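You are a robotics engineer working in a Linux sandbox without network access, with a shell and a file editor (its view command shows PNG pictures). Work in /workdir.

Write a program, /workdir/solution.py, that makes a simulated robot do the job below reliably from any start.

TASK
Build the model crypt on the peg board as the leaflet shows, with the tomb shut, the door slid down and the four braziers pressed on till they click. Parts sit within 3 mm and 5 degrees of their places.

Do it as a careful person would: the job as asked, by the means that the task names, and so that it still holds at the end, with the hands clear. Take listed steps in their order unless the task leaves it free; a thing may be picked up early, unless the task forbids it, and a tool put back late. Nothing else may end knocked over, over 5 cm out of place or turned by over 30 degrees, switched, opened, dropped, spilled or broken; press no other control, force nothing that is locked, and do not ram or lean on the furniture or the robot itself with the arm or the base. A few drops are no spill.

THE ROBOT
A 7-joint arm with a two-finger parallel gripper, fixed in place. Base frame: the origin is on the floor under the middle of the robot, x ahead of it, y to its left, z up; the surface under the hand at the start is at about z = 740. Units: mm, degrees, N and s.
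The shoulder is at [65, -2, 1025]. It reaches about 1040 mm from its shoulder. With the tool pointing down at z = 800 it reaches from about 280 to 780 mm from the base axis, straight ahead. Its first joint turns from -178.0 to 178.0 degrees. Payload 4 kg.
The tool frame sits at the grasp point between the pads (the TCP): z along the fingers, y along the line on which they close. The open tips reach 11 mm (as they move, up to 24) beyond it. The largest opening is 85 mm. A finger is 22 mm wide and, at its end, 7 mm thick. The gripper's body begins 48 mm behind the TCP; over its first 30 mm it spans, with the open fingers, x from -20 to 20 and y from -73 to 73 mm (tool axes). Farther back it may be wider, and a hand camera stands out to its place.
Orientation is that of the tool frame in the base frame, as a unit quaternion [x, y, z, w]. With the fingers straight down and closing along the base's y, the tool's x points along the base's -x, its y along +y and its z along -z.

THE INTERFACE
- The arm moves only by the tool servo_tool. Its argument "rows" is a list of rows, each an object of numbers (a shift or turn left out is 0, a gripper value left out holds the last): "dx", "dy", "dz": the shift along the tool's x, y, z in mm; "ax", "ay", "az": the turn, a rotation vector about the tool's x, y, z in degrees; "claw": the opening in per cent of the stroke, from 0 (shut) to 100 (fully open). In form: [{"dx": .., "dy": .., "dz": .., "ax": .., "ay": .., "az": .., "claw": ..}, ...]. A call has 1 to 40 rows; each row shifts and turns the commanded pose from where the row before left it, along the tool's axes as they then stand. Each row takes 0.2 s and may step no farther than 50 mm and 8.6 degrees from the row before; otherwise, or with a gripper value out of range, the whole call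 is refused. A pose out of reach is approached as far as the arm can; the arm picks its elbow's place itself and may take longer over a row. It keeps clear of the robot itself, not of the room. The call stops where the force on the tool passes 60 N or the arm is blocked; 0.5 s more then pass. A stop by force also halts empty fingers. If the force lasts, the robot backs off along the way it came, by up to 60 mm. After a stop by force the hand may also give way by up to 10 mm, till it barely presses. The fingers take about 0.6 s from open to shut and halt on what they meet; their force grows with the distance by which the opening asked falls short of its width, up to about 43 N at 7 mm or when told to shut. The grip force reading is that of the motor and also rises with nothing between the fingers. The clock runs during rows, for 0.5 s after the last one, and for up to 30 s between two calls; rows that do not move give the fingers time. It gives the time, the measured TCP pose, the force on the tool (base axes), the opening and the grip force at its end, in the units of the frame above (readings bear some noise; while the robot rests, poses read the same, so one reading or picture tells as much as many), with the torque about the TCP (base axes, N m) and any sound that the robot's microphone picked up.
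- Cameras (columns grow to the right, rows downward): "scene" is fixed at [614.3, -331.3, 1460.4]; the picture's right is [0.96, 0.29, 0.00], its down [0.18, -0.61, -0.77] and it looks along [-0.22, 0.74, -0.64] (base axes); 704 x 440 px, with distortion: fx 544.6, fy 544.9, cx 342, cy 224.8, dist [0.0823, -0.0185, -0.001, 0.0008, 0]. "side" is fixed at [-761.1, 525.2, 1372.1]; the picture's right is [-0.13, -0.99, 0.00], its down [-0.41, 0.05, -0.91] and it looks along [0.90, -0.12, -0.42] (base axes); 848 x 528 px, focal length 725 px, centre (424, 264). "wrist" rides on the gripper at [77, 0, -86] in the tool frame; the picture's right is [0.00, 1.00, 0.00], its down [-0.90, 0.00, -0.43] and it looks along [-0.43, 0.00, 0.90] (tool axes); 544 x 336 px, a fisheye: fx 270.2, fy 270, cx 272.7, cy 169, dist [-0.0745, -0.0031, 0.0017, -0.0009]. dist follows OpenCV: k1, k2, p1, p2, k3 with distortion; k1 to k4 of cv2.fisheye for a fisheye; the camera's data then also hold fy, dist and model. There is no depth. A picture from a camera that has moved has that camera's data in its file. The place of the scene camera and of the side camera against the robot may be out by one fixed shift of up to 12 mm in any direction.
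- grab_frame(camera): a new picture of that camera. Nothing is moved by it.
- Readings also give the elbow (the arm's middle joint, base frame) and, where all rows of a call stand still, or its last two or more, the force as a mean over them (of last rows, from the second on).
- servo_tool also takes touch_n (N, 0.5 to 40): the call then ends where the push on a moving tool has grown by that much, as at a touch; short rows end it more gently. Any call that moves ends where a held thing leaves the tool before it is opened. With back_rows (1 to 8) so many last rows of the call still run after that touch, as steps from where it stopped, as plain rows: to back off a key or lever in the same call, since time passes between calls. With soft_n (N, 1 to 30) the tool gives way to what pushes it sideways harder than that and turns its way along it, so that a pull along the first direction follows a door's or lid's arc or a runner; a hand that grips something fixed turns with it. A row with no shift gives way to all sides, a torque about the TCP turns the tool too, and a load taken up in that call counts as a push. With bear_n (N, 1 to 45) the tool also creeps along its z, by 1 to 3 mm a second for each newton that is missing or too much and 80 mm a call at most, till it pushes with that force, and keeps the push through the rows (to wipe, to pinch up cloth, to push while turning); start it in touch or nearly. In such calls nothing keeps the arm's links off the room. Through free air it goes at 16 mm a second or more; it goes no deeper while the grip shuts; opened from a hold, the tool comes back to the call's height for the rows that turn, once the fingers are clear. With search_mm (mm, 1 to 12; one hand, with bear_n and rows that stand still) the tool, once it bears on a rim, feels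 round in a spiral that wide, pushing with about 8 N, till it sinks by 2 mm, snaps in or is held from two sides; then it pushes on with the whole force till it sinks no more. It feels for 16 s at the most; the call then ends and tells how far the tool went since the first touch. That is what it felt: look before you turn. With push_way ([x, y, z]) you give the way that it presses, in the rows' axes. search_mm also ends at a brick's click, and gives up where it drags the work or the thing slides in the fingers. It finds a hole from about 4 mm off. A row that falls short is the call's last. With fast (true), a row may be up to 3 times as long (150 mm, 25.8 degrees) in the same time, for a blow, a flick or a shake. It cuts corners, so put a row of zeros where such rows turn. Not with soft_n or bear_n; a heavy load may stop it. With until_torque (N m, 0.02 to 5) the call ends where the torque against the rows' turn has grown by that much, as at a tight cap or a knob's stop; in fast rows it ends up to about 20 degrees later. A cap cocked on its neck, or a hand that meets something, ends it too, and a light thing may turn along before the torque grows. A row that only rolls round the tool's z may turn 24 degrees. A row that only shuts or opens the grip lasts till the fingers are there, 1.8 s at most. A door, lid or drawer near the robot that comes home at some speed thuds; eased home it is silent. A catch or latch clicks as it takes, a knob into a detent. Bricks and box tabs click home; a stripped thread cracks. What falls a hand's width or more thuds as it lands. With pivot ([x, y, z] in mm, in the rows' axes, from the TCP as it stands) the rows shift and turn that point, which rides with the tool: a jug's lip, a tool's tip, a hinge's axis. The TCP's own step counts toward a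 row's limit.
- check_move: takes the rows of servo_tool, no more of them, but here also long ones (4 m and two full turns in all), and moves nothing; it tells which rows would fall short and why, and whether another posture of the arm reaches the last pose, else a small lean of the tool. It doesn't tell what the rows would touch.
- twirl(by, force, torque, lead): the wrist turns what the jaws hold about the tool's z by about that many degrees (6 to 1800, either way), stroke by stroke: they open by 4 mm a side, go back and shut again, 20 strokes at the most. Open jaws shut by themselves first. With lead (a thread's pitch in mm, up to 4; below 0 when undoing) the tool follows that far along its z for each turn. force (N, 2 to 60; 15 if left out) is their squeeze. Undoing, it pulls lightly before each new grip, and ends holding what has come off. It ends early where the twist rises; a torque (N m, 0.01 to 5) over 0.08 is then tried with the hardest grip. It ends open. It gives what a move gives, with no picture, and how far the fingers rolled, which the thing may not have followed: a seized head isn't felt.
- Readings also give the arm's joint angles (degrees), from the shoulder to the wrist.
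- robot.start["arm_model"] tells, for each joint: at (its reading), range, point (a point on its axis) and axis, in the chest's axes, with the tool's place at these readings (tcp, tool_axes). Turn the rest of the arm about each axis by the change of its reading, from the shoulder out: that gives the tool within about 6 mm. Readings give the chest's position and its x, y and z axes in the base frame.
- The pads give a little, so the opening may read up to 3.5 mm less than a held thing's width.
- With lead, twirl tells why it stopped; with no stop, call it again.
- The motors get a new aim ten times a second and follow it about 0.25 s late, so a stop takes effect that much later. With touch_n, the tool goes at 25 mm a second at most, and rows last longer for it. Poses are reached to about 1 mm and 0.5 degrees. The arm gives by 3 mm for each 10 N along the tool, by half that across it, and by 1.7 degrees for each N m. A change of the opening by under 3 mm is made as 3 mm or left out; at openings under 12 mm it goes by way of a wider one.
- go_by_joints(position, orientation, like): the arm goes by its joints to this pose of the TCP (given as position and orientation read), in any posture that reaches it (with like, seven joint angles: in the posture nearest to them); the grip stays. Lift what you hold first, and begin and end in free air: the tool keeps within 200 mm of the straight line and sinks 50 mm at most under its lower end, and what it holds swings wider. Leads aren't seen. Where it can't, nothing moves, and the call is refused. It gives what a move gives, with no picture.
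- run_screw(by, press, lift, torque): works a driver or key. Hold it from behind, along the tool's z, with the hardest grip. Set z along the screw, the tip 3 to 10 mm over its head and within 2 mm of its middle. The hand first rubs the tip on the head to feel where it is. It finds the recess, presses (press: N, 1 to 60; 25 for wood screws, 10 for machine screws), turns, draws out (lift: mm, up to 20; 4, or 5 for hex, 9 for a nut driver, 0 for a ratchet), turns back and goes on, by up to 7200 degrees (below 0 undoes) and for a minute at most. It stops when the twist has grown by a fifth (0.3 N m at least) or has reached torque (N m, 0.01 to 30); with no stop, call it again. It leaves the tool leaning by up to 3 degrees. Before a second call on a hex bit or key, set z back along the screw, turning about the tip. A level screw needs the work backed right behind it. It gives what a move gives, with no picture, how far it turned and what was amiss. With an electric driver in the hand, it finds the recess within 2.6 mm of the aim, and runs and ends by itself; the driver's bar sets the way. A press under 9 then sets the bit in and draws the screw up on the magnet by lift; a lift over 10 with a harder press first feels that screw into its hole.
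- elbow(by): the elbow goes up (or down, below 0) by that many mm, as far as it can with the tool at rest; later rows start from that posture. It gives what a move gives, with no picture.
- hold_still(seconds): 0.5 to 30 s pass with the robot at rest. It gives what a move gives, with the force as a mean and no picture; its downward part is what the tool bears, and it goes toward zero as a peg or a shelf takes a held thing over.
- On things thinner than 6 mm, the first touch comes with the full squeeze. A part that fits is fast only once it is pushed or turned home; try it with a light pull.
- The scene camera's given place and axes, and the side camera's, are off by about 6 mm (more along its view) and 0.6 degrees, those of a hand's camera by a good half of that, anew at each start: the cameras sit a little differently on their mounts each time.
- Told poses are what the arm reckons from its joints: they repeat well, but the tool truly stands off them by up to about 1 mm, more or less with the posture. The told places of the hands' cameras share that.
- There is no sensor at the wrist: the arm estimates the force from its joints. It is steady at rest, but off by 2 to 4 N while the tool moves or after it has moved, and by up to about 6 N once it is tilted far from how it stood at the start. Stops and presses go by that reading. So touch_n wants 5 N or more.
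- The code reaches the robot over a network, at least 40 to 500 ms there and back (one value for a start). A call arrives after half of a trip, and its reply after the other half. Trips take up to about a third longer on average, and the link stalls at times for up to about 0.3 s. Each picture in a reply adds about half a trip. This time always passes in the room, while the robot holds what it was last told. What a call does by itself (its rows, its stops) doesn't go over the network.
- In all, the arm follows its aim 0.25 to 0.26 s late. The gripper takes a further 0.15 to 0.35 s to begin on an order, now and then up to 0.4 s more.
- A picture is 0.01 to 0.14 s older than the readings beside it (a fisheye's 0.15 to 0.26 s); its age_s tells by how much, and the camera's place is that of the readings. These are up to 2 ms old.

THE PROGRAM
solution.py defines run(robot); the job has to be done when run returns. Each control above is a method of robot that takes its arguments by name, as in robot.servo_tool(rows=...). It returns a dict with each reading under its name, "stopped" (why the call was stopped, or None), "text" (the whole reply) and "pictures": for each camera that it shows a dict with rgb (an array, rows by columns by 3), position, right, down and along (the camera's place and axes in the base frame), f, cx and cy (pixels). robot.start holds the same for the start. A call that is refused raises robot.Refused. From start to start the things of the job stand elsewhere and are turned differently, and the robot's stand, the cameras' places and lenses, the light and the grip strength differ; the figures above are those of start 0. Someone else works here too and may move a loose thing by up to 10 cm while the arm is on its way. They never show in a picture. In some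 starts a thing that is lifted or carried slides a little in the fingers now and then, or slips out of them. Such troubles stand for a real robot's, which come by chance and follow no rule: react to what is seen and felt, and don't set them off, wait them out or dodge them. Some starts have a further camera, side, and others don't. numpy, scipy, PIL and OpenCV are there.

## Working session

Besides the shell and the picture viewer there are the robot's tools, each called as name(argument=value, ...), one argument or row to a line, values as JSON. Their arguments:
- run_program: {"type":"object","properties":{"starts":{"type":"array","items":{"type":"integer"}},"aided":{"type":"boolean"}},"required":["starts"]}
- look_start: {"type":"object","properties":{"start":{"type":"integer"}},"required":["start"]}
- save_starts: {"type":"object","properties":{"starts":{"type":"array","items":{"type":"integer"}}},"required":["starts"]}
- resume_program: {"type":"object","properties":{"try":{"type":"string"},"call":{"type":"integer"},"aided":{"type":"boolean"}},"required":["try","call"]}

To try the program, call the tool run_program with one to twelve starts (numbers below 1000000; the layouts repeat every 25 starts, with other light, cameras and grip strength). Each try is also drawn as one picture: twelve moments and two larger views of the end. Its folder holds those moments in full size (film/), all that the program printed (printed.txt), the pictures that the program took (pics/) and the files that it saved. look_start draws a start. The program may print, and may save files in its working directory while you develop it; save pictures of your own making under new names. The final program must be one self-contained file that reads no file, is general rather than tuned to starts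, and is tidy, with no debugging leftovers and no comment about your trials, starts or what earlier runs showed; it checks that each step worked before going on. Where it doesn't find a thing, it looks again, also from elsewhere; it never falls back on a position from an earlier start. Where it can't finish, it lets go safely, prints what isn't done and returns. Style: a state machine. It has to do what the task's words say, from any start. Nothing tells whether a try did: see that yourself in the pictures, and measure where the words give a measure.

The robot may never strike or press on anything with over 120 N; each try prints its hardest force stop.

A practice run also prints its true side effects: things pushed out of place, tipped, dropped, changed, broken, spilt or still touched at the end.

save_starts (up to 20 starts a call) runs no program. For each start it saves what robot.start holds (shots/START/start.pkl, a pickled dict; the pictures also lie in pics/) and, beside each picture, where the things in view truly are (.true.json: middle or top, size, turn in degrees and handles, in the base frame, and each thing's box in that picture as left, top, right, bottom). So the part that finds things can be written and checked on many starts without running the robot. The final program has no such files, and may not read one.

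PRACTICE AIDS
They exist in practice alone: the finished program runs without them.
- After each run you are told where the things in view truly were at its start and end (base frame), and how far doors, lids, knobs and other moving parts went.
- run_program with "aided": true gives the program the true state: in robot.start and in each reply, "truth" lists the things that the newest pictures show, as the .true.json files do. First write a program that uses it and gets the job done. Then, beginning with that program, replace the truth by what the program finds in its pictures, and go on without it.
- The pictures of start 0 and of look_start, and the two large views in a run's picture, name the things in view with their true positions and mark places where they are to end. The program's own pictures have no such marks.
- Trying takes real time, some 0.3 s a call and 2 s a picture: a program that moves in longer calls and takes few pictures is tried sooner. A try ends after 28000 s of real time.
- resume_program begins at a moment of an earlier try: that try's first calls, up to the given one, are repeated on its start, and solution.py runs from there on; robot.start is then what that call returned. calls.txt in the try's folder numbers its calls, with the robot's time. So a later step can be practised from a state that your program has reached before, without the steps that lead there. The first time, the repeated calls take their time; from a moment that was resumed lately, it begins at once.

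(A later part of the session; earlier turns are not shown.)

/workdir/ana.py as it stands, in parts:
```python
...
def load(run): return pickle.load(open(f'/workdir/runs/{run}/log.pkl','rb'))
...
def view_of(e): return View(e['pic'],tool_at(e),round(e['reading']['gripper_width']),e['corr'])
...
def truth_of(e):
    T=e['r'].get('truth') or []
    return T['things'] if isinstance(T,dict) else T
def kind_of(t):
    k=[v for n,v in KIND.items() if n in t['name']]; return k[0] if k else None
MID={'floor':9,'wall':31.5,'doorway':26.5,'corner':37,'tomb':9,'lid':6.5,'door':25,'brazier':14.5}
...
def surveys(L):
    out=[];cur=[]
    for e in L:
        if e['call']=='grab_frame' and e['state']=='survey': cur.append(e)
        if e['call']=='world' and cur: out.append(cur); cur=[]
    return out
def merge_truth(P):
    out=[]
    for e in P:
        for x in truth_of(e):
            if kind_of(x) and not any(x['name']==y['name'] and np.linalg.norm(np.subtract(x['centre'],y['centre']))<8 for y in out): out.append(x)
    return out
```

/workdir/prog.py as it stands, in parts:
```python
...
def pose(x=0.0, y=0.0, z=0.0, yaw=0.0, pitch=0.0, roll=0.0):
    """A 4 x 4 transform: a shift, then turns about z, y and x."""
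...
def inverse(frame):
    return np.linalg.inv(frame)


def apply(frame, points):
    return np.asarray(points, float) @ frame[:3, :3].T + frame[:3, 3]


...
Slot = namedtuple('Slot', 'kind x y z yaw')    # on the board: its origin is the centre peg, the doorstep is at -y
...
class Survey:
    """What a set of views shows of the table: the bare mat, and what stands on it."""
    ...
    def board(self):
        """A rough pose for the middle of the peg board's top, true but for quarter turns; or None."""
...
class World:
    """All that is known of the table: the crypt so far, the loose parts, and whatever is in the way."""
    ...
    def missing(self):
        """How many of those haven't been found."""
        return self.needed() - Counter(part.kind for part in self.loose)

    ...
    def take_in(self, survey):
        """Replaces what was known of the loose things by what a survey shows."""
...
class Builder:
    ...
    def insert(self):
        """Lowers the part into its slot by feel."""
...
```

```bash
cd /workdir && cat src/60_arm.py src/70_job.py
```

```text
# ---------------------------------------------------------------- moving

GUARD = 10.0    # the push at which a move near things ends


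class Blocked(Exception):
    """The hand met something where the way should be free, or can't get there."""


class Dropped(Exception):
    """The part has left the fingers."""


def line(start, goal, step, least_rows=1):
    """Poses a row apart on the straight way to the goal."""
    shift, turn = goal[:3, 3] - start[:3, 3], to_vector(inverse(start) @ goal)[3:]
    rows = max(int(max(np.linalg.norm(shift) / step, np.linalg.norm(turn) / 8.3)) + 1, least_rows)
    return [pose(*shift * k / rows) @ start @ to_pose(np.r_[0, 0, 0, turn * k / rows]) for k in range(1, rows + 1)]


class Arm:
    """The robot's controls, in terms of tool poses."""

    def __init__(self, robot):
        self.robot, self.reading = robot, robot.start
        self.aim = self.tool           # the commanded pose, from which the rows count
        self.mount = inverse(self.tool) @ camera_pose(robot.start['pictures']['wrist'])
        self.correction = np.eye(4)    # of the camera on its mount
        self.load = None               # the width of what the fingers hold
        self.shut = self.clicked = False

    @property
    def tool(self):
        frame = pose(*self.reading['position'])
        frame[:3, :3] = Rotation.from_quat(self.reading['orientation']).as_matrix()
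        return frame

    @property
    def opening(self):
        return self.reading['gripper_width']

    @property
    def elbow_swing(self):
        """How far the elbow has drifted out of the upright plane in which the planner has it."""
        return abs(self.reading['joint angles'][2])

    def take(self, reading, aim=None):
        """Notes a reply. The aim is drawn toward the measured pose, so that its errors don't add up."""
        self.reading = reading
        self.aim = self.tool if aim is None or reading['stopped'] else line(aim, self.tool, np.inf, 2)[0]
        self.clicked |= any(sound in str(reading.get('heard')) for sound in ('snap', 'click'))
        if self.load and (self.opening < self.load / 2 or 'left the tool' in str(reading['stopped'])):
            self.load = None
            raise Dropped()

    def look(self):
        picture = self.robot.grab_frame(camera='wrist')['pictures']['wrist']
        return View(picture, camera_pose(picture) @ inverse(self.mount), round(self.opening), self.correction)

    def follow(self, stations, step=48.0, opening=None, **options):
        """Leads the tool through the stations; tells whether nothing stopped it."""
        way = [self.aim]
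        for station in stations:
            way += line(way[-1], station, step)
        way += [way[-1]] * 2
        rows = [dict(zip(('dx', 'dy', 'dz', 'ax', 'ay', 'az'), map(float, to_vector(inverse(a) @ b))))
                for a, b in zip(way, way[1:])]
        if opening is not None:
            rows[0]['claw'], self.shut = 100 * min(opening / FULLY_OPEN, 1.0), opening == 0
        for first in range(0, len(rows), 40):
            self.take(self.robot.servo_tool(rows=rows[first:first + 40], **options), way[min(first + 40, len(rows))])
            if self.reading['stopped']:
                return False
        return True

    def travel(self, stations, **options):
        """Leads the tool through free air."""
        if not self.follow(stations, **options):
            raise Blocked()

    def settle(self, goal):
        """Takes the tool the last bit of the way to a pose."""
        for _ in range(3):
            if max(distance(self.tool, goal)) < 0.8:
                return
            self.travel([goal], step=5, touch_n=GUARD)
        if max(distance(self.tool, goal)) > 2:
            raise Blocked()

    def take_posture(self, goal):
        """Goes by the joints to a pose high above the table, in the posture that the planner reckons with."""
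        joints = np.insert(joints_for(goal), 2, 0)
        self.take(self.robot.go_by_joints(position=goal[:3, 3].tolist(), like=joints.tolist(),
                                          orientation=Rotation.from_matrix(goal[:3, :3]).as_quat().tolist()))

    def set_fingers(self, opening):
        self.load = None
        self.follow([], opening=opening)

    def grip(self, width, widest):
        """Shuts the fingers; tells whether they hold something of about that width."""
        self.set_fingers(0)
        self.load = width if width - 3 < self.opening < widest else None
        return self.load is not None

    def pinches_something(self):
        """Lets the fingers come to rest; tells whether they squeeze anything."""
        self.follow([])
        return self.shut and self.opening > 3

    def feel_down(self, depth, force, step=1.5):
        """Lowers the tool till it meets that force, by the depth at most; tells whether it met it."""
        return not self.follow([pose(z=-depth) @ self.aim], step, touch_n=force)

    def feel_round(self, reach, force):
        """Bears down and circles till the part sinks, then pushes it home."""
        self.follow([], bear_n=force, search_mm=reach, push_way=(-self.tool[2, :3]).tolist())
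        self.aim = self.tool


# ---------------------------------------------------------------- the job

TABLE = 740.0
# The camera's stations for a survey: its distance from the shoulder, its outward lean, and its bearings.
SURVEY_RINGS = ((320, 0, (82, 56, 30, 4)), (490, 0, (8, 30, 52, 74)), (665, 8, (82, 61, 40, 19, -2)))
SURVEY_HEIGHT = 415.0
ROUND_THE_BOARD = ((0, 30), (70, 10), (120, 0), (0, 0), (-70, 10), (-120, 0))    # the hand's roll and lean
RING_HEIGHT, RING_RADIUS = 280.0, 70.0    # of the camera's stations for a close search
MOST_TRIES = 24      # for one slot; a survey that yields no move counts as several
MOST_MISHAPS = 40
BRAZIER_RIDE = 1.3    # how much higher than its model a lying brazier comes to sit in the fingers

# How a part goes in: the height from which it must go straight down, how far it keeps from its
# neighbours above that, the height below which it is in, and the push that takes it there.
Fitting = namedtuple('Fitting', 'entry aside home force')
FITTINGS = {'floor': Fitting(9, 0, 2.5, 12), 'wall': Fitting(9, 3, 2.5, 12), 'corner': Fitting(9, 3.5, 2.5, 12),
            'doorway': Fitting(16, 0, 2.5, 15), 'tomb': Fitting(8, 0, 2.2, 10), 'lid': Fitting(7, 0, 1.8, 10),
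            'door': Fitting(48, 0, 9, 12), 'brazier': Fitting(11, 0, 4, 12)}

State = enum.Enum('State', 'FIND_BOARD SURVEY SEARCH CHOOSE APPROACH GRIP CARRY INSERT PRESS RELEASE RETAKE '
                           'PUT_ASIDE SET_DOWN RECOVER INSPECT FINISH DONE')


def looking(eye, lean):
    """The tool pose that puts the camera at eye, looking down and outward."""
    return pose(*eye, yaw=bearing(eye), pitch=-lean) @ pose(roll=180) @ inverse(CAMERA)


class Builder:
    """The state machine. Each state is a method that does one step and returns the next state."""

    def __init__(self, robot):
        self.arm, self.world = Arm(robot), World(TABLE)
        self.planner = Planner(self.world)
        self.random = np.random.default_rng(0)
        self.surveys, self.mishaps, self.tries = 0, 0, Counter()
        self.in_doubt = False                       # whether a mishap may have changed things since the last look
        self.slot = self.move = self.seat = None    # the slot in work, the move for it, its pose on the board
        self.hold = self.appearance = None          # the tool in the frame of the held part, and that part's looks
        self.misses = 0                             # how often the held part has missed its place
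        self.trouble_spots = []                     # where the hand was at the latest mishaps

    def run(self):
        state = State.FIND_BOARD
        while state is not State.DONE and self.mishaps < MOST_MISHAPS + 3:
            try:
                state = getattr(self, state.name.lower())()
            except (Blocked, Dropped, self.arm.robot.Refused):
                self.mishaps += 1
                state = State.RECOVER if self.mishaps < MOST_MISHAPS else State.FINISH
        left = self.world.needed()
        print('Not in place: ' + ', '.join(f'{count} x {kind}' for kind, count in left.items()) if left
              else 'The crypt is built.')

    # ------------------------------------------------------------ helpers

    def held_pose(self):
        return self.arm.tool @ inverse(self.hold)

    def target(self):
        return self.move.target if self.seat is None else self.world.board @ self.seat

    def is_in(self):
        """Whether the held part is down in its slot."""
        return self.held_pose()[2, 3] - self.target()[2, 3] < FITTINGS[self.slot.kind].home

    def overhead(self):
        """A pose high above the near side of the table."""
        return looking(around_shoulder(450, bearing(self.arm.tool[:3, 3]), self.world.table + SURVEY_HEIGHT), 0)

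    def go_to(self, goal):
        """Takes the hand, and what it holds, to a pose above the things on the table."""
        if self.arm.load:
            load = Boxes.around(SOLIDS[self.move.part.kind]).at(inverse(self.hold))
            boxes, opening = Boxes.join([hand_boxes(self.move.grasp.width), load]), None
        else:
            boxes, opening = hand_boxes(FULLY_OPEN), FULLY_OPEN
        if self.arm.elbow_swing > (80 if self.arm.load else 50):
            overhead = self.overhead()
            self.arm.travel(self.planner.route(self.arm.tool, overhead, boxes), opening=opening)
            self.arm.take_posture(overhead)
        self.arm.travel(self.planner.route(self.arm.tool, goal, boxes), opening=opening)
        if max(distance(self.arm.tool, goal)) > 15:
            raise Blocked()

    def rise_from(self, tool):
        self.arm.travel([raised(tool, height) for height in (4, 12, 25, 45, 70, RISE)])

    def come_down(self, tool, height, opening=None):
        """Lowers the hand with care to some height above a tool pose; tells whether the way was free."""
        stations = [raised(tool, over) for over in (70, 45, 25) if over > height] + [raised(tool, height)]
        return self.arm.follow(stations, step=5, opening=opening, touch_n=GUARD)

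    def let_go(self):
        self.arm.set_fingers(self.arm.opening + 2 * PLAY)

    def take_hold_again(self):
        """Shuts the fingers on the part that they have just let go of."""
        if not self.arm.grip(self.move.grasp.width, self.move.grasp.width + 3):
            self.arm.set_fingers(self.move.grasp.opening)
            raise Dropped()

    def look_at_load(self):
        """Takes a picture, and notes from it whether the part has slid in the fingers."""
        view, kind = self.arm.look(), self.move.part.kind
        if kind != 'brazier':
            hold, match = self.appearance.follow(view, self.hold, self.move.grasp.width, 15 if kind in TILES else 3)
            if match > max(0.55, self.appearance.match(view, view.tool @ inverse(self.hold)) + 0.2):
                self.hold = hold
        return view

    def tour(self):
        """Pictures of the whole table, each time from somewhat other places."""
        views = []
        for radius, lean, bearings in SURVEY_RINGS:
            outward, sideways = self.random.uniform(-1, 1, 2) * (25, 8) * bool(self.surveys)
            for direction in bearings:
                eye = around_shoulder(radius + outward, direction + sideways, self.world.table + SURVEY_HEIGHT)
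                goal = leaned(looking(eye, lean))
                if self.surveys or views:
                    self.go_to(goal)
                if not views:
                    self.arm.take_posture(goal)
                views.append(self.arm.look())
        self.surveys += 1
        return views

    def circle(self, board):
        """Close pictures of the board from all sides."""
        views, obstacles = [], self.world.obstacles()
        for roll, lean in ROUND_THE_BOARD:
            for back in range(0, 200, 15):
                goal = leaned(pose(*board[:3, 3], yaw=bearing(board[:3, 3]), pitch=-lean)
                              @ pose(-back / 2, yaw=roll, roll=180) @ pose(35, 0, -145 - back))
                if strain(goal) < BENT_BACK and hand_boxes(FULLY_OPEN).at(goal).gap(obstacles, 20) > 15:
                    self.go_to(goal)
                    views.append(self.arm.look())
                    break
        return views

    def ring(self, spot):
        """Close pictures from straight over a spot and from round about there."""
        views, obstacles, first = [], self.world.obstacles(), self.random.uniform(0, 45)
        for radius, direction in [(0, 0)] + [(RING_RADIUS, first + 45 * k) for k in range(8)]:
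            eye = apply(pose(*spot, self.world.table + RING_HEIGHT, direction), [radius, 0, 0])
            goal = min((leaned(looking(eye, lean)) for lean in (0, -10, -20)), key=lambda tool: max(strain(tool), 1))
            if strain(goal) < BENT_BACK and hand_boxes(FULLY_OPEN).at(goal).gap(obstacles, 20) > 15:
                self.go_to(goal)
                views.append(self.arm.look())
        return views

    # ------------------------------------------------------------ states

    def find_board(self):
        """Finds the peg board, calibrates the camera on its pegs, and makes a first survey."""
        if self.surveys > 4:
            return State.FINISH
        views = self.tour()
        survey = Survey(views, self.world.table)
        rough = survey.board()
        if rough is None:
            return State.FIND_BOARD
        self.world.leaflets = survey.leaflets(bearing(rough[:3, 3]))
        views += self.circle(rough)
        found = calibrate(views, rough)
        if found is None:
            return State.FIND_BOARD
        self.arm.correction, self.world.board = found
        self.world.table = self.world.board[2, 3] - BOARD_HEIGHT
        self.world.take_in(Survey(views, self.world.table))
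        return State.CHOOSE

    def survey(self):
        """Looks at the whole table anew."""
        survey = Survey(self.tour(), self.world.table)
        if self.in_doubt:
            self.world.find_moved_board(survey)
        self.world.take_in(survey)
        return State.SEARCH if self.world.missing() else State.CHOOSE

    def search(self):
        """Looks closely for a missing part: on the board, where things went wrong, and where something new lies."""
        spots, strays = [], []
        for spot in [self.world.board[:2, 3]] + self.trouble_spots + self.world.novelties()[:2]:
            if all(np.linalg.norm(spot - other) > 90 for other in spots):
                spots.append(spot)
                views = self.ring(spot)
                if len(views) > 4:
                    relief = Relief(views, self.world, spot)
                    strays += [relief.find(kind, self.random) for kind in self.world.missing()]
        strays = [stray for stray in strays if stray.quality > LEAST_QUALITY.get(stray.kind, 0.25)]
        if strays:
            self.world.take_in_stray(max(strays, key=lambda stray: stray.quality * area_of(stray.kind)))
        return State.CHOOSE

    def choose(self):
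        """Plans the next move for the first slot that is still empty."""
        self.slot = next((slot for slot in SLOTS if slot not in self.world.built), None)
        self.tries[self.slot] += 1
        if self.tries[self.slot] > MOST_TRIES:
            return State.FINISH
        if self.slot is None:
            return State.INSPECT if self.in_doubt else State.FINISH
        self.move, direct = self.planner.next_move(self.slot)
        if self.in_doubt and not (self.move and self.move.part.stray):
            return State.INSPECT
        if self.move is None:
            self.tries[self.slot] += MOST_TRIES // 4
            return State.SURVEY
        self.seat = inverse(self.world.board) @ self.move.target if direct else None
        return State.APPROACH

    def approach(self):
        """Goes over the part and makes sure of what it is and of where it lies now."""
        part, loose = self.move.part, self.world.loose
        self.go_to(raised(part.pose @ self.move.grasp.entry, RISE))
        if part.stray:
            return State.GRIP
        view = self.arm.look()
        seen = seen_closely(view, part, self.world.needed())
        if seen is None:
            return State.SURVEY
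        loose[loose.index(part)] = seen
        if self.world.disturbed(view, seen.place):
            return State.SURVEY
        self.move = self.move._replace(part=seen)
        shift, turn = distance(part.pose, seen.pose)
        return State.GRIP if seen.kind == part.kind and shift < 5 and turn < 10 else State.CHOOSE

    def grip(self):
        """Pinches the part, notes how it sits in the fingers, and lifts it."""
        part, grasp = self.move.part, self.move.grasp
        tool = part.pose @ grasp.entry
        self.in_doubt |= part.stray
        if self.come_down(tool, 0, grasp.opening):
            self.arm.settle(tool)
        elif not part.stray or distance(self.arm.tool, tool)[0] > 5:
            raise Blocked()
        for _ in range(3):
            if self.arm.grip(grasp.width, grasp.opening - 2 if part.stray else grasp.width + 3):
                break
            self.arm.set_fingers(grasp.opening)
        else:
            self.rise_from(tool)
            return State.SURVEY
        self.world.loose.remove(part)
        if part.in_stand:
            for things in (self.world.clutter, self.world.fixtures):
                things.append(Thing(STAND, part.pose, part.margin))
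        view = self.arm.look()
        off = to_vector(inverse(tool) @ view.tool)
        ride = BRAZIER_RIDE * np.hypot(*part.pose[2, :2]) if part.kind == 'brazier' else 0
        self.hold = pose(*-ride * part.pose[2, :3]) @ grasp.pose @ pose(off[0], 0, off[2], pitch=off[4])
        self.appearance = Appearance(view, SOLIDS[part.kind], view.tool @ inverse(self.hold), self.world.loose)
        self.misses = 0
        self.rise_from(tool)
        return State.CARRY

    def carry(self):
        """Takes the part over its place, and checks there both the part and the place."""
        self.go_to(raised(self.target() @ self.hold, RISE))
        view = self.look_at_load()
        if self.seat is None:
            return State.SET_DOWN
        view.hide(SOLIDS[self.slot.kind], self.held_pose())
        sees_board = view.tool[2, 2] < -0.94 and self.tries[self.slot] < 5
        return State.PUT_ASIDE if sees_board and not self.world.follow_board([view]) else State.INSERT

    def insert(self):
        """Lowers the part into its slot by feel."""
        arm, slot, fitting = self.arm, self.slot, FITTINGS[self.slot.kind]
        aside = self.world.board @ pose(*np.sign([slot.x, slot.y]) * fitting.aside) @ self.seat
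        arm.clicked = False
        if self.come_down(aside @ self.hold, fitting.entry):
            arm.settle(pose(z=fitting.entry) @ self.target() @ self.hold)
            arm.feel_down(fitting.entry + 8, 7)
        if self.held_pose()[2, 3] < self.target()[2, 3] + fitting.entry + 6:
            if not self.is_in() and slot.kind != 'door':
                self.look_at_load()
            if not self.is_in():
                arm.feel_round(4 + 2 * self.misses, fitting.force)
            if self.is_in() or arm.clicked and slot.kind == 'brazier':
                return State.PRESS
        self.misses += 1
        self.rise_from(self.target() @ self.hold)
        return State.CARRY if self.misses < 2 else State.PUT_ASIDE

    def press(self):
        """Pushes the door right down and a brazier on till it clicks, with a fresh, square grip if need be."""
        arm, grasp = self.arm, self.move.grasp
        if self.slot.kind == 'door':
            arm.feel_down(25, FITTINGS['door'].force)
        if self.slot.kind != 'brazier':
            return State.RELEASE
        for fresh_grip, force in ((False, 20), (True, 22), (True, 30)):
            if fresh_grip and not arm.clicked:
                self.let_go()
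                arm.settle(pose(z=2) @ self.target() @ grasp.pose)
                self.take_hold_again()
                self.hold = grasp.pose
            if not arm.clicked:
                arm.feel_down(0.8 * force, force)
        if arm.clicked:
            return State.RELEASE
        self.rise_from(self.target() @ self.hold)
        return State.PUT_ASIDE

    def release(self):
        """Lets go of the part in its slot, and takes it out again if it doesn't stay put."""
        arm, held = self.arm, self.held_pose()
        if self.move.part.fallen:
            self.let_go()
            self.rise_from(arm.aim)
            return State.RETAKE
        before = Appearance(arm.look(), SOLIDS[self.slot.kind], held)
        self.let_go()
        view = arm.look()
        if self.slot.kind != 'brazier' and max(before.match(view, held), before.match(view, self.target())) < 0.35:
            self.take_hold_again()
            self.rise_from(arm.aim)
            return State.PUT_ASIDE
        self.world.built[self.slot] = self.world.placed[self.slot] = self.seat
        self.in_doubt |= not self.world.needed()
        self.rise_from(arm.aim)
        return State.CHOOSE

    def retake(self):
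        """Takes a door that went in by an awkward hold squarely by its lintel, so as to push it right down."""
        door = Part('door', seats(self.slot, self.world.board)[0], in_slot=True)
        self.move, self.seat = self.planner.direct(door, [door.pose], self.world.obstacles()), inverse(self.world.board) @ door.pose
        if self.move is None:
            raise Blocked()
        self.hold, self.in_doubt = self.move.grasp.pose, True
        self.go_to(raised(door.pose @ self.hold, RISE))
        if not self.come_down(door.pose @ self.hold, 0, self.move.grasp.opening):
            raise Blocked()
        self.take_hold_again()
        return State.PRESS

    def put_aside(self):
        """Heads for the mat with a part that wouldn't go in, so as to take it afresh."""
        self.move = self.move._replace(target=self.planner.parking(self.move.part, self.move.grasp))
        self.seat, self.in_doubt = None, True
        return State.CARRY

    def set_down(self):
        """Puts the part down on the mat."""
        if self.come_down(self.move.target @ self.hold, 8):
            self.arm.feel_down(20, 6)
        elif self.held_pose()[2, 3] > self.move.target[2, 3] + 14 and self.misses < 4:
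            self.misses += 1
            self.world.clutter.append(Thing(SOLIDS[self.move.part.kind], self.move.target, 10))
            raise Blocked()
        self.let_go()
        self.world.loose.append(Part(self.move.part.kind, self.move.target))
        self.rise_from(self.arm.aim)
        return State.SURVEY if self.in_doubt or self.world.loose[-1].fallen else State.CHOOSE

    def recover(self):
        """Backs away upward after a move that went wrong."""
        self.in_doubt, self.trouble_spots = True, [self.arm.tool[:2, 3]] + self.trouble_spots[:1]
        if not self.arm.load and self.move and self.arm.pinches_something():
            self.arm.load = self.arm.opening
        self.arm.follow([raised(self.arm.tool, 60)], step=10)
        if self.arm.load:
            return State.PUT_ASIDE
        return State.FIND_BOARD if self.world.board is None else State.SURVEY

    def inspect(self):
        """Looks the crypt over, and strikes off the parts that are no longer in their slots."""
        views = self.circle(self.world.board)
        if not self.world.follow_board(views):
            self.in_doubt = True
            return State.SURVEY
        self.in_doubt, self.world.built = False, dict(self.world.placed)
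        for slot, presence in self.world.presence(views).items():
            if presence < (0.5 if slot.kind in TILES else 0.15):
                del self.world.built[slot]
        return State.SURVEY if self.world.missing() else State.CHOOSE

    def finish(self):
        """Leaves the hand empty and clear of the table."""
        if self.arm.load:
            self.arm.feel_down(400, 6, step=5)
            self.let_go()
            self.rise_from(self.arm.aim)
        self.go_to(self.overhead())
        return State.DONE


def run(robot):
    Builder(robot).run()
```

```bash
cd /workdir && cat build.py tail.py spies.py exp_fall.py flow.sh; echo ------; cat ana.py; echo -----; cat /tmp/c1.py; ls runs | tail -40
```

```text
import glob, sys
src=''.join(open(f).read() for f in sorted(glob.glob('/workdir/src/*.py'))).rstrip()+'\n'
if 'final' not in sys.argv:
    src+=open('/workdir/tail.py').read().replace("exec(SPIES) if 'SPIES' in globals() else None",open('/workdir/spies.py').read())
open('/workdir/solution.py','w').write(src)


# ======================= DEV TAIL =======================
import pickle, time, traceback, copy
np.set_printoptions(precision=2, suppress=True, linewidth=200)
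_LOG = []; _TXT = []; _B = [None]; _STATE = ['']
def _say(*a):
    _TXT.append(' '.join(str(x) for x in a))
class _Robot:
    def __init__(s, robot): s._r = robot; s.start = robot.start; s.Refused = robot.Refused; s.n = 0
    def __getattr__(s, name):
        f = getattr(s._r, name)
        def g(**kw):
            b = _B[0]; s.n += 1
            r = f(**kw)
            rec = dict(aim=b.arm.aim.copy(), n=s.n, state=_STATE[0], call=name, kw={k: v for k, v in kw.items() if k != 'rows'}, nrows=len(kw.get('rows', ())), r={k: v for k, v in r.items() if k not in ('text', 'pictures')})
            if name == 'grab_frame':
                rec.update(mount=b.arm.mount, reading={k: v for k, v in b.arm.reading.items() if k not in ('text', 'pictures', 'truth')}, pic=r['pictures'][kw['camera']], corr=b.arm.correction.copy(), board=copy.copy(b.world.board), hold=copy.copy(b.hold), load=b.arm.load, slot=b.slot and tuple(b.slot), seat=b.seat, table=b.world.table,
                           kind=b.move and b.move.part.kind, part=b.move and b.move.part.pose.copy(), grasp=b.move and tuple(b.move.grasp), target=b.move and b.move.target, built=[(tuple(k), v) for k, v in b.world.built.items()])
            _LOG.append(rec)
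            if name != 'grab_frame' and (r['stopped'] or r.get('heard') or 'search_mm' in kw):
                e = ''
                if b.arm.load and b.seat is not None:
                    T = pose(*r['position']); T[:3, :3] = Rotation.from_quat(r['orientation']).as_matrix()
                    D = inverse(b.world.board @ b.seat) @ T @ inverse(b.hold); e = to_vector(D).round(1)
                _say('     ', s.n, rec['kw'].keys() - {'push_way', 'position', 'orientation', 'like'} or '', e, 'F', np.round(r.get('mean force', r['contact_force']), 0), 'w', r['gripper_width'], (r['stopped'] or '').replace('stopped in row', 'r').replace('the force on the tool changed by as much as was asked', 'touch').replace('it sank and bears again, or is held from two sides', 'sank').split('; the commanded')[0][:110], r.get('heard', ''))
            return r
        return g
def _wrap(name):
    f = getattr(Builder, name)
    def g(self):
        _STATE[0] = name; t = time.process_time()
        try:
            out = f(self)
        except Exception as e:
            _say(self.arm.robot.n, name, 'RAISED', type(e).__name__, [f'{x.name}:{x.lineno}' for x in traceback.extract_tb(e.__traceback__)][1:], e); raise
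        x = ''
        if name == 'choose' and self.move and self.slot:
            T = self.move.part.pose @ self.move.grasp.entry
            x = f"{SLOTS.index(self.slot)} {self.move.part.kind} {'direct' if self.seat is not None else 'STAGE'} cost {self.move.cost:.1f} w {self.move.grasp.width} tilt {np.degrees(np.arccos(-T[2, 2])):.0f} at {self.move.part.place.round()}"
        if name in ('survey', 'find_board') and self.world.board is not None:
            x = f"board {self.world.board[:3, 3]} {np.degrees(np.arctan2(self.world.board[1, 0], self.world.board[0, 0])):.2f} loose {len(self.world.loose)} missing {dict(self.world.missing())}"
            _LOG.append(dict(state=name, call='world', world=dict(table=self.world.table, board=self.world.board.copy(), loose=[(p.kind, p.pose.copy(), p.quality) for p in self.world.loose], bare=np.packbits(self.world.bare), other=[([s.corners for s in t.solids], t.pose, t.margin) for t in self.world.leaflets + self.world.clutter], nleaf=len(self.world.leaflets))))
        _say(self.arm.robot.n, f"t{self.arm.reading['t']:.0f}", name, '->', out.name, f'({time.process_time() - t:.1f}s)', 'j3 %.0f' % self.arm.reading['joint angles'][2], x)
        return out
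    setattr(Builder, name, g)
for _s in State:
    if _s is not State.DONE: _wrap(_s.name.lower())
def _spy(owner, name, show):
    f = getattr(owner, name) if owner else globals()[name]
    def g(*a, **k):
        out = f(*a, **k); t = show(out, *a, **k)
        if t: _say('      ~', name, t)
        return out
    setattr(owner, name, g) if owner else globals().__setitem__(name, g)
exec(SPIES) if 'SPIES' in globals() else None
def run(robot):
    b = _B[0] = Builder(_Robot(robot))
    try:
        b.run()
    except Exception:
        print(traceback.format_exc()[-600:])
    finally:
        open('log.txt', 'w').write('\n'.join(_TXT) + '\n'); pickle.dump(_LOG, open('log.pkl', 'wb'))
        print('t', b.arm.reading['t'], 'surveys', b.surveys, 'tries', sum(b.tries.values()), 'mishaps', b.mishaps)
_spy(None, 'seen_closely', lambda o, v, p, k: 'none' if not o else (lambda d: (o.kind != p.kind or d[0] > 3 or d[1] > 6) and f'{p.kind} -> {o.kind} moved {np.round(d, 1)}')(distance(p.pose, o.pose)))
_spy(World, 'disturbed', lambda o, *a: o and 'True')
_spy(World, 'follow_board', lambda o, *a: not o and 'False!')
_spy(World, 'presence', lambda o, *a: ' '.join(f"{s.kind[:2]}{p:.2f}{'!' * int(p < (0.5 if s.kind in TILES else 0.15))}" for s, p in o.items()))
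_spy(Appearance, 'follow', lambda o, s, v, g, w, z: (lambda m: o[1] - m > 0.2 and f'{m:.2f} -> {o[1]:.2f} {to_vector(inverse(o[0]) @ g).round(1)}')(s.match(v, v.tool @ inverse(g))))
_spy(Relief, 'find', lambda o, s, k, r: f"{k} q {o.quality:.2f} at {o.place.round()} board {apply(inverse(_B[0].world.board), o.place).round()} up {o.pose[2, :3]}")
_spy(World, 'take_in', lambda o, w, s: ' '.join(f"{p.kind}:{p.quality:.2f}:{p.pose[2, 2]:.2f}" for p in w.loose if p.quality < 0.6 or p.pose[2, 2] < 0.99 and p.kind != 'brazier'))

# ---- practice experiment: let parts fall on the way, then carry on as after a slip
_carry = Builder.carry
_plan = {}
def _exp(self):
    x = self.arm.robot.start['position'][0]
    rng = np.random.default_rng(int(x * 10) + self.arm.robot.n)
    if not _plan:
        r0 = np.random.default_rng(int(x * 10) + SEED)
        for k, how in zip(r0.permutation([r0.integers(0, 3), r0.integers(3, 7), r0.integers(7, 12), r0.integers(11, 16)]), ('board', 'board', 'board', 'thing')): _plan[int(k)] = how
        _plan[99] = None
    if self.seat is None or SLOTS.index(self.slot) not in _plan:
        return _carry(self)
    how = _plan.pop(SLOTS.index(self.slot))
    board = self.world.board
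    hover = raised(self.target() @ self.hold, RISE)
    off = (board[:2, 3] - self.target()[:2, 3]) * rng.uniform(-0.2, 0.7) + rng.uniform(-18, 18, 2)
    if how == 'thing':
        T = [t for t in self.world.loose + self.world.clutter if np.linalg.norm(t.place[:2] - SHOULDER[:2]) < 640 and t.boxes().corners()[:, 2].max() < 830]
        if T:
            off = T[rng.integers(len(T))].place[:2] - self.target()[:2, 3] + rng.uniform(-15, 15, 2)
            hover = pose(z=max(0, 860 - (hover @ inverse(self.hold))[2, 3])) @ hover
    goal = leaned(pose(*off, 5) @ hover)
    if np.isfinite(strain(goal)) and hand_boxes(FULLY_OPEN).at(goal).gap(self.world.obstacles()) > 5:
        self.go_to(goal)
    else:
        self.go_to(hover)
    _say('!!! FALL', how, self.slot.kind, apply(inverse(board), self.held_pose()[:3, 3]).round())
    self.arm.set_fingers(FULLY_OPEN)
    raise Dropped()
Builder.carry = _exp
grep -vE "~ take_in|choose -> (INSPECT)|approach -> GRIP|grip -> CARRY|carry -> |recover ->|set_down -> CHOOSE|insert -> PRESS|press -> RELEASE|release -> CHOOSE|inspect -> SURVEY|search -> CHOOSE|r [0-9]+: (touch|sank)|presence [^!]*$|thud|snap|~ find [a-z]+ q (-|0\.[01])" runs/$1/log.txt | sed -E 's/ \([0-9.]+s\) j3 -?[0-9]+//; s/board \[[0-9. ]+\] -?[0-9.]+ //; s/ t[0-9]+ / /; s/choose -> APPROACH //; s/^ +/ /; s/~ find/f/; s/ at \[[^]]*\] board/ B/; s/ +/ /g; s/\. / /g; s/\.\]/]/g; s/missing \{\}//' | grep -v " direct cost" | cut -c1-150
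------
from dev import *
import os
def load(run): return pickle.load(open(f'/workdir/runs/{run}/log.pkl','rb'))
def tool_at(e): return camera_pose(e['pic'])@inverse(e['mount']) if 'mount' in e else tool_of(e['reading'])
def view_of(e): return View(e['pic'],tool_at(e),round(e['reading']['gripper_width']),e['corr'])
def pics(L,state=None): return [e for e in L if e['call']=='grab_frame' and (state is None or e['state']==state)]
def truth_of(e):
    T=e['r'].get('truth') or []
    return T['things'] if isinstance(T,dict) else T
def kind_of(t):
    k=[v for n,v in KIND.items() if n in t['name']]; return k[0] if k else None
MID={'floor':9,'wall':31.5,'doorway':26.5,'corner':37,'tomb':9,'lid':6.5,'door':25,'brazier':14.5}
def true_offset(e,frame):
    """true centre of the part of e's kind, in the given believed frame, less the nominal; tilt, yaw difference"""
    c=apply(frame,[0,0,MID[e['kind']]]); T=[t for t in truth_of(e) if kind_of(t)==e['kind']]
    if not T: return None
    t=min(T,key=lambda t:np.linalg.norm(t['centre']-c))
    return np.r_[t['centre']-c,t['tilt']-np.degrees(np.arccos(np.clip(frame[2,2],-1,1))),(t['yaw']-yaw_of(frame)+90)%180-90]
def held(e): return tool_at(e)@inverse(e['hold'])
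def crypt_solids(e):
    return BOARD+[Solid(apply(F,s.corners),s.material) for sl,F in e['built'] for s in SOLIDS[sl[0]]]
def world_of(w,built=()):
    W=World(w['table']); W.board=w['board']; W.loose=[Part(k,P,q) for k,P,q in w['loose']]
    W.bare=np.unpackbits(w['bare'])[:MAP_SIZE**2].reshape(MAP_SIZE,MAP_SIZE)>0
    o=[Thing([Solid(c,'stone') for c in cs],P,m) for cs,P,m in w['other']]; W.leaflets,W.clutter=o[:w['nleaf']],o[w['nleaf']:]
    W.built={Slot(*s):F for s,F in built}; return W
def world_before(L,e):
    k=[i for i,x in enumerate(L) if x is e][0]
    return world_of([x for x in L[:k] if x['call']=='world'][-1]['world'],e['built'])
def surveys(L):
    out=[];cur=[]
    for e in L:
        if e['call']=='grab_frame' and e['state']=='survey': cur.append(e)
        if e['call']=='world' and cur: out.append(cur); cur=[]
    return out
def merge_truth(P):
    out=[]
    for e in P:
        for x in truth_of(e):
            if kind_of(x) and not any(x['name']==y['name'] and np.linalg.norm(np.subtract(x['centre'],y['centre']))<8 for y in out): out.append(x)
    return out
-----
import sys; sys.path.insert(0,'/workdir')
from ana import *
def rings(L):
    out=[];cur=[]
    for e in L:
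        if e['call']=='grab_frame':
            if e['state']=='search': cur.append(e)
            elif cur: out.append(cur); cur=[]
    return out+[cur]*bool(cur)
def fix(W,L):
    w=world_of([x for x in L if x['call']=='world'][0]['world'])
    W.fixtures=[Thing([Solid(s.corners,'wood' if s.half[2]<3.1 else 'stone') for s in t.solids],t.pose,t.margin) for t in w.clutter]
    W.top=np.zeros(W.bare.shape,np.uint8); cv2.fillConvexPoly(W.top,cv2.convexHull(cv2.findNonZero(np.uint8(w.bare))),1); return W
if __name__=='__main__':
  run=sys.argv[1]; L=load(run); rng=np.random.default_rng(0)
  for R_ in rings(L):
    e=R_[0]
    if e['n'] not in map(int,sys.argv[2:]) and e['n']-1 not in map(int,sys.argv[2:]) and e['n']-2 not in map(int,sys.argv[2:]): continue
    V=[view_of(x) for x in R_[:9]]; W=fix(world_before(L,e),L); W.board=e['board']; W.follow_board(V); full=dict(W.built); T=merge_truth(R_[:9])
    struck=[s for s in SLOTS[:SLOTS.index(list(full)[-1])+1] if s not in full]
    for slot in struck+[s for s in (SLOTS[2],SLOTS[6],SLOTS[7],SLOTS[11],SLOTS[12]) if s in full]:
        seat=full.get(slot,pose(slot.x,slot.y,slot.z,slot.yaw)); W.built={s:F for s,F in full.items() if s!=slot}
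        R=Relief(V,W,W.board[:2,3]); F=W.board@seat; c=apply(F,[0,0,MID[slot.kind]])
        x=min([t for t in T if kind_of(t)==slot.kind] or [None],key=lambda t:t and np.linalg.norm(t['centre']-c))
        m=pose(*middle_of(slot.kind)); G=F@m@pose(3,0,3,pitch=8)@inverse(m)
        print(e['n'],slot.kind,'struck'*(slot in struck),np.round(R.confirms(slot.kind,F,rng),2),'off:',np.round(R.confirms(slot.kind,G,rng),2),x and ((x['centre']-c).round(),x['tilt']),flush=True)
014_start7
014_start8
014_start9
015_start7
016_start12
016_start13
016_start14
016_start15
016_start16
016_start17
016_start18
016_start19
016_start2
016_start22
016_start23
016_start24
017_start12
017_start13
017_start14
017_start15
017_start16
017_start17
017_start18
017_start19
018_start11
018_start2
018_start20
018_start21
018_start22
018_start23
018_start24
018_start5
019_start22
020_start22
021_start1
021_start10
021_start21
021_start3
021_start8
021_start9
```

```bash
cd /workdir && cat dev.py | head -60; cat /tmp/d4.py; python - <<'E'
import sys; sys.path.insert(0,'/workdir')
from ana import *
for run in ['021_start%d'%k for k in (1,3,8,9,10,21)]:
    L=load(run); S=surveys(L); print(run,[(s[0]['n'],len(s)) for s in S])
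print(truth_of(S[0][3])[0])
E
```

```text
"""dev helpers: load the concatenated program as a module"""
import glob, types, pickle, json, sys, time
import numpy as np, cv2
np.set_printoptions(precision=2,suppress=True,linewidth=200)
src=''.join(open(f).read() for f in sorted(glob.glob('/workdir/src/*.py')))
open('/workdir/prog.py','w').write(src.rstrip()+'\n')
from prog import *
import prog
def tool_of(r):
    T=pose(*r['position']); T[:3,:3]=Rotation.from_quat(r['orientation']).as_matrix(); return T
def logviews(path,corr=np.eye(4)):
    return [(n,View(c,tool_of(r),r['gripper_width'],corr)) for n,c,r in pickle.load(open(path,'rb')) if c.get('model')=='fisheye']
def draw(view,items,centre,half=60,zoom=4,reach=3):
    """crop round a 3D point, with outlines (red) and found edges (yellow)"""
    c=view.project(centre); h=int(half*270/np.linalg.norm(np.asarray(centre)-view.origin)); n=zoom*100; k=n/(2*h)
    M=np.float32([[k,0,n/2-k*c[0]],[0,k,n/2-k*c[1]]])
    im=cv2.warpAffine(np.uint8(np.clip(view.rgb[...,::-1]*(0.6+0.4*view.open[...,None])*1.15,0,255)),M,(n,n),flags=cv2.INTER_CUBIC)
    for solids,frame in items:
        p,px,nm=view.outline(solids,frame,2.0)
        if not len(p): continue
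        o,_=view.mat_edges(px,nm,reach)
        for q,d,e in zip(px,nm,o):
            cv2.circle(im,tuple(np.int32((M@[*q,1])*8)),8,(0,0,255),-1,cv2.LINE_AA,3)
            if np.isfinite(e): cv2.circle(im,tuple(np.int32((M@[*(q+e*d),1])*8)),8,(0,255,255),-1,cv2.LINE_AA,3)
    return im
def sheet(ims,cols,path='/workdir/v/a.png'):
    ims=list(ims)+[np.zeros_like(ims[0])]*(-len(ims)%cols)
    cv2.imwrite(path,np.vstack([np.hstack(ims[i:i+cols]) for i in range(0,len(ims),cols)]))
def yaw_of(T): return np.degrees(np.arctan2(T[1,0],T[0,0]))
KIND={'floor':'floor','wall':'wall','doorway':'doorway','corner':'corner','model tomb':'tomb','lid':'lid','plank':'door','brazier':'brazier'}
def true_parts(T):
    out=[]
    for t in T:
        k=[v for n,v in KIND.items() if n in t['name']]
        if not k: continue
        k=k[0]; x,y,z=t['centre']
        P=pose(x,y,749,t['yaw']+180)@pose(pitch=84)@pose(z=-14.5) if k=='brazier' else pose(x,y,744 if k=='door' else 740,t['yaw'])
        out.append((k,P))
    return out
def world_picture(W,n=780):
    im=np.zeros(W.bare.shape+(3,),np.uint8); im[W.bare]=(0,80,0)
    for L,c in ((W.leaflets,(200,200,200)),(W.crypt(),(128,128,128)),(W.clutter,None),(W.loose,(255,200,0))):
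        for p in L:
            h=p.solids[0].half[2]*2; S=[block((0,200),p.solids[0].corners[[0,1],1],(0,1))] if L is W.leaflets else p.solids
            im[footprint(S,p.pose,W.bare.shape)>0]=c or ((80,160,200) if h<7 else (0,0,255) if h>90 else (255,0,255))
    return cv2.resize(im[::-1],(n,n),interpolation=cv2.INTER_AREA)
def _rgb(v):
    g=v.colour[...,2]+np.log(MAT_COLOUR[1]+8); return np.float32(np.exp(np.stack([v.colour[...,0]+g,g,v.colour[...,1]+g],-1))-8)
View.rgb=property(_rgb)
import sys; sys.path.insert(0,'/workdir')
from ana import *
D=pickle.load(open('/workdir/surveys.pkl','rb')); names=list(D)[int(sys.argv[1])::2]
for name in names:
    d=D[name]; V=[View(c,T,w,d['corr']) for c,T,w in d['raw']]
    W=World(d['board'][2,3]-14); W.board=d['board']; S=Survey(V,W.table); t=time.time(); W.take_in(S); t=time.time()-t; o=[]
    for p in W.loose:
        k,Q=min(d['truth'],key=lambda t:np.linalg.norm(t[1][:2,3]-p.pose[:2,3])); dd,a=distance(Q,p.pose)
        if k in('tomb','lid','door'): a=min(a,180-a)
        if not(k==p.kind and dd<3.5 and a<10) and not(p.kind=='brazier' and dd>30): o.append(f'{p.kind}{p.quality:.2f}({k} {dd:.0f} {a:.0f})')
    low=[f'{p.kind[:5]}{p.quality:.2f}' for p in W.loose if p.quality<0.5]
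    area=S.taken&~S.card()
    for th in W.leaflets+W.crypt()+W.loose: area&=~S.cover(th)
    area=S.beyond(area,W.leaflets+W.crypt()+W.loose)
    fp=S.parts(area,USUAL_RESTS+FALLEN_RESTS)
    print(name,'t%.0f'%t,dict(W.missing()),'wrong',o,'low',*low,'| false',*[f'{p.kind[:5]}{p.quality:.2f}' for p in fp],flush=True)
021_start1 [(88, 13), (152, 13), (220, 13), (264, 13), (377, 13), (464, 13), (543, 13), (608, 13), (656, 13), (719, 13), (811, 13), (897, 13), (956, 13), (1045, 13), (1135, 13), (1199, 13), (1288, 13), (1363, 13), (1422, 13), (1482, 13), (1542, 13), (1605, 13), (1664, 13), (1725, 13), (1785, 13)]
021_start3 [(76, 13), (144, 13), (191, 13), (287, 13), (365, 13), (563, 13), (669, 13), (765, 13), (870, 13), (916, 13), (1040, 13), (1125, 13), (1198, 13), (1273, 13), (1361, 13), (1442, 13), (1523, 13), (1604, 13)]
021_start8 [(63, 13), (90, 13), (139, 13), (186, 13), (235, 13)]
021_start9 [(64, 13), (152, 13), (238, 13), (327, 13), (411, 13), (500, 13), (584, 13), (671, 13), (755, 13), (842, 13), (928, 13), (1003, 13), (1075, 13), (1150, 13), (1222, 13), (1297, 13), (1369, 13), (1444, 13), (1530, 13), (1614, 13), (1701, 13)]
021_start10 [(95, 13), (158, 13), (185, 13), (212, 13), (239, 13)]
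021_start21 [(79, 13), (147, 13), (174, 13), (201, 13), (228, 13)]
{'name': 'peg board', 'centre': [555.0, 454.0, 752.0], 'size': [184.0, 196.0, 24.0], 'yaw': 41.0, 'tilt': 0, 'foot_top_z': [740.0, 764.0]}
```

```bash
cd /workdir && cat > /tmp/g1.py <<'E'
# dump surveys of 021 runs into small files
import sys; sys.path.insert(0,'/workdir')
from ana import *
os.makedirs('/workdir/sv',exist_ok=True)
pick={1:[88,152,220,264,377,464,608,811,1045],3:[76,144,191,287,365,563,669,765,870,916,1040],8:[63,90],9:[64,152,238],10:[95,158],21:[79,147]}
for k,ns in pick.items():
    L=load('021_start%d'%k)
    for s in surveys(L):
        if s[0]['n'] in ns: pickle.dump(s,open('/workdir/sv/%d_%d.pkl'%(k,s[0]['n']),'wb'))
E
python /tmp/g1.py; cat > /tmp/g2.py <<'E'
import sys; sys.path.insert(0,'/workdir')
from ana import *
names=sorted(glob.glob('/workdir/sv/*.pkl'),key=lambda n:[int(x) for x in n.split('/')[-1][:-4].split('_')])
if len(sys.argv)>1 and sys.argv[1] in '01': names=names[int(sys.argv[1])::2]
elif len(sys.argv)>1: names=['/workdir/sv/%s.pkl'%a for a in sys.argv[1:]]
for name in names:
    P=pickle.load(open(name,'rb')); e=P[0]; V=[view_of(x) for x in P]
    W=World(e['table']); W.board=e['board']; W.built={Slot(*s):F for s,F in e['built']}; T=merge_truth(P)
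    S=Survey(V,W.table); t=time.time(); W.take_in(S); t=time.time()-t; o=[]; used=set()
    for p in W.loose:
        c=apply(p.pose,[0,0,MID[p.kind]]); i=min(range(len(T)),key=lambda i:np.linalg.norm(T[i]['centre']-c)); x=T[i]; d=np.linalg.norm(x['centre']-c)
        tilt=np.degrees(np.arccos(np.clip(p.pose[2,2],-1,1)))
        ok=kind_of(x)==p.kind and d<8 and abs(tilt-x['tilt'])<12
        if ok: used.add(i)
        if not ok and not (p.kind=='brazier' and d>30): o.append(f"WRONG {p.kind}:{p.quality:.2f} tilt{tilt:.0f} ({kind_of(x)} d{d:.0f} tilt{x['tilt']})")
        elif p.quality<0.55 or p.fallen: o.append(f"{p.kind}:{p.quality:.2f}"+p.fallen*f" fallen{tilt:.0f}")
    left=[f"{kind_of(x)} B{apply(inverse(W.board),x['centre']).round()} tilt{x['tilt']}" for i,x in enumerate(T) if i not in used and kind_of(x) in W.missing() and not any(np.linalg.norm(apply(W.board@F,[0,0,MID[s.kind]])-x['centre'])<6 for s,F in W.built.items())]
    print(name.split('/')[-1][:-4],'t%.0f'%t,dict(W.missing()),o,left,flush=True)
E
(python /tmp/g2.py 0 > /tmp/o0 2>&1 & python /tmp/g2.py 1 > /tmp/o1 2>&1; wait); cat /tmp/o0 /tmp/o1 | sort -V
```

```text
Traceback (most recent call last):
Traceback (most recent call last):
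TypeError: can't multiply sequence by non-int of type 'numpy.bool'
TypeError: can't multiply sequence by non-int of type 'numpy.bool'
  File "/tmp/g2.py", line 16, in <module>
  File "/tmp/g2.py", line 16, in <module>
    elif p.quality<0.55 or p.fallen: o.append(f"{p.kind}:{p.quality:.2f}"+p.fallen*f" fallen{tilt:.0f}")
    elif p.quality<0.55 or p.fallen: o.append(f"{p.kind}:{p.quality:.2f}"+p.fallen*f" fallen{tilt:.0f}")
                                                                          ~~~~~~~~^~~~~~~~~~~~~~~~~~~~~
                                                                          ~~~~~~~~^~~~~~~~~~~~~~~~~~~~~
```

```bash
cd /workdir && sed -i 's/+p.fallen\*f/+int(p.fallen)*f/' /tmp/g2.py; (python /tmp/g2.py 0 > /tmp/o0 2>&1 & sleep 2; python /tmp/g2.py 1 > /tmp/o1 2>&1; wait); cat /tmp/o0 /tmp/o1 | sort -V
```

```text
1_88 t41 {'floor': 1} ['brazier:0.54', 'wall:0.52', 'brazier:0.51', 'brazier:0.47', 'brazier:0.46', 'corner:0.39'] ['floor B[  9. -16.  12.] tilt9']
1_152 t43 {'floor': 1} ['brazier:0.54', 'brazier:0.51', 'brazier:0.50', 'brazier:0.48', 'corner:0.47'] ['floor B[ 11. -17.  12.] tilt8']
1_220 t34 {} ['brazier:0.53', 'brazier:0.52', 'corner:0.49', 'brazier:0.49', 'brazier:0.44'] []
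1_264 t29 {} ['brazier:0.54', 'brazier:0.52', 'wall:0.51', 'brazier:0.50', 'corner:0.50', 'brazier:0.45', 'corner:0.39'] []
1_377 t28 {'wall': 1} ['brazier:0.50', 'brazier:0.48', 'corner:0.48', 'brazier:0.48', 'brazier:0.45'] ['wall B[-618.  -34.   14.] tilt90']
1_464 t21 {} ['brazier:0.53', 'corner:0.52', 'brazier:0.51', 'corner:0.47', 'brazier:0.45', 'brazier:0.41'] []
1_608 t10 {} ['corner:0.53', 'brazier:0.53', 'corner:0.52', 'brazier:0.50', 'brazier:0.49', 'brazier:0.47'] []
1_811 t13 {'doorway': 1} ['brazier:0.51', 'brazier:0.48', 'brazier:0.43', 'WRONG door:0.22 tilt0 (brazier d108 tilt84)'] ['doorway B[  0. -51.  26.] tilt0']
1_1045 t17 {} ['brazier:0.53', 'brazier:0.51', 'brazier:0.47', 'brazier:0.47', 'WRONG door:0.22 tilt0 (brazier d108 tilt84)'] []
3_76 t30 {'floor': 1} ['brazier:0.53', 'brazier:0.47'] ['floor B[ 20. -26.  12.] tilt8']
3_144 t25 {} ['wall:0.54', 'brazier:0.52', 'brazier:0.46'] []
3_191 t31 {} ['brazier:0.54', 'wall:0.54', 'brazier:0.47'] []
3_287 t25 {} ['wall:0.54', 'brazier:0.47', 'wall:0.38 fallen90'] []
3_365 t19 {} ['brazier:0.54', 'brazier:0.45', 'wall:0.27 fallen90'] []
3_563 t10 {'door': 1} ['brazier:0.52', 'brazier:0.50'] ['door B[-591. -162.    9.] tilt77']
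3_669 t11 {} ['door:0.48 fallen77', 'brazier:0.47'] []
3_765 t15 {'corner': 1, 'door': 1} ['brazier:0.46'] ['corner B[-64. -51.  41.] tilt10', 'door B[ -9. -71.  74.] tilt76']
3_870 t9 {} ['brazier:0.55', 'brazier:0.49', 'WRONG door:0.22 tilt0 (brazier d143 tilt84)'] []
3_916 t10 {'door': 1} ['brazier:0.51', 'brazier:0.48'] ['door B[ -7. -71.  67.] tilt131']
3_1040 t11 {} ['brazier:0.55', 'brazier:0.47', 'door:0.28 fallen77'] []
8_63 t38 {} ['brazier:0.52', 'brazier:0.52', 'brazier:0.49', 'brazier:0.48', 'corner:0.48', 'corner:0.46', 'WRONG floor:0.21 tilt96 (corner d435 tilt0)'] []
8_90 t37 {'floor': 1} ['brazier:0.52', 'brazier:0.52', 'corner:0.44', 'brazier:0.44'] ['floor B[ -5. -13.  13.] tilt9']
9_64 t37 {'doorway': 1, 'brazier': 1} ['brazier:0.52', 'brazier:0.51', 'brazier:0.51', 'wall:0.50', 'WRONG floor:0.47 tilt0 (doorway d17 tilt0)'] ['doorway B[324. -72.  12.] tilt0', 'brazier B[ 621. -100. -745.] tilt84']
9_152 t38 {'doorway': 1, 'brazier': 1} ['brazier:0.51', 'brazier:0.50', 'brazier:0.49', 'WRONG floor:0.46 tilt0 (doorway d17 tilt0)'] ['doorway B[324. -72.  12.] tilt0', 'brazier B[ 621. -100. -745.] tilt84']
9_238 t40 {'doorway': 1, 'brazier': 1} ['brazier:0.53', 'brazier:0.51', 'brazier:0.51', 'wall:0.50', 'WRONG floor:0.45 tilt0 (doorway d17 tilt0)'] ['doorway B[324. -72.  12.] tilt0', 'brazier B[ 621. -100. -745.] tilt84']
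10_95 t30 {'lid': 1} ['brazier:0.55', 'brazier:0.53', 'brazier:0.44', 'brazier:0.42'] ['lid B[38. -4.  8.] tilt163']
10_158 t31 {} ['brazier:0.53', 'brazier:0.53', 'lid:0.50 fallen90', 'brazier:0.43', 'brazier:0.41'] []
21_79 t43 {'tomb': 1} ['brazier:0.53', 'brazier:0.52', 'brazier:0.51', 'brazier:0.51', 'wall:0.49', 'corner:0.43'] ['tomb B[31. -5. 21.] tilt16']
21_147 t28 {} ['wall:0.55', 'brazier:0.54', 'brazier:0.53', 'brazier:0.52', 'tomb:0.71 fallen90', 'corner:0.45'] []
```

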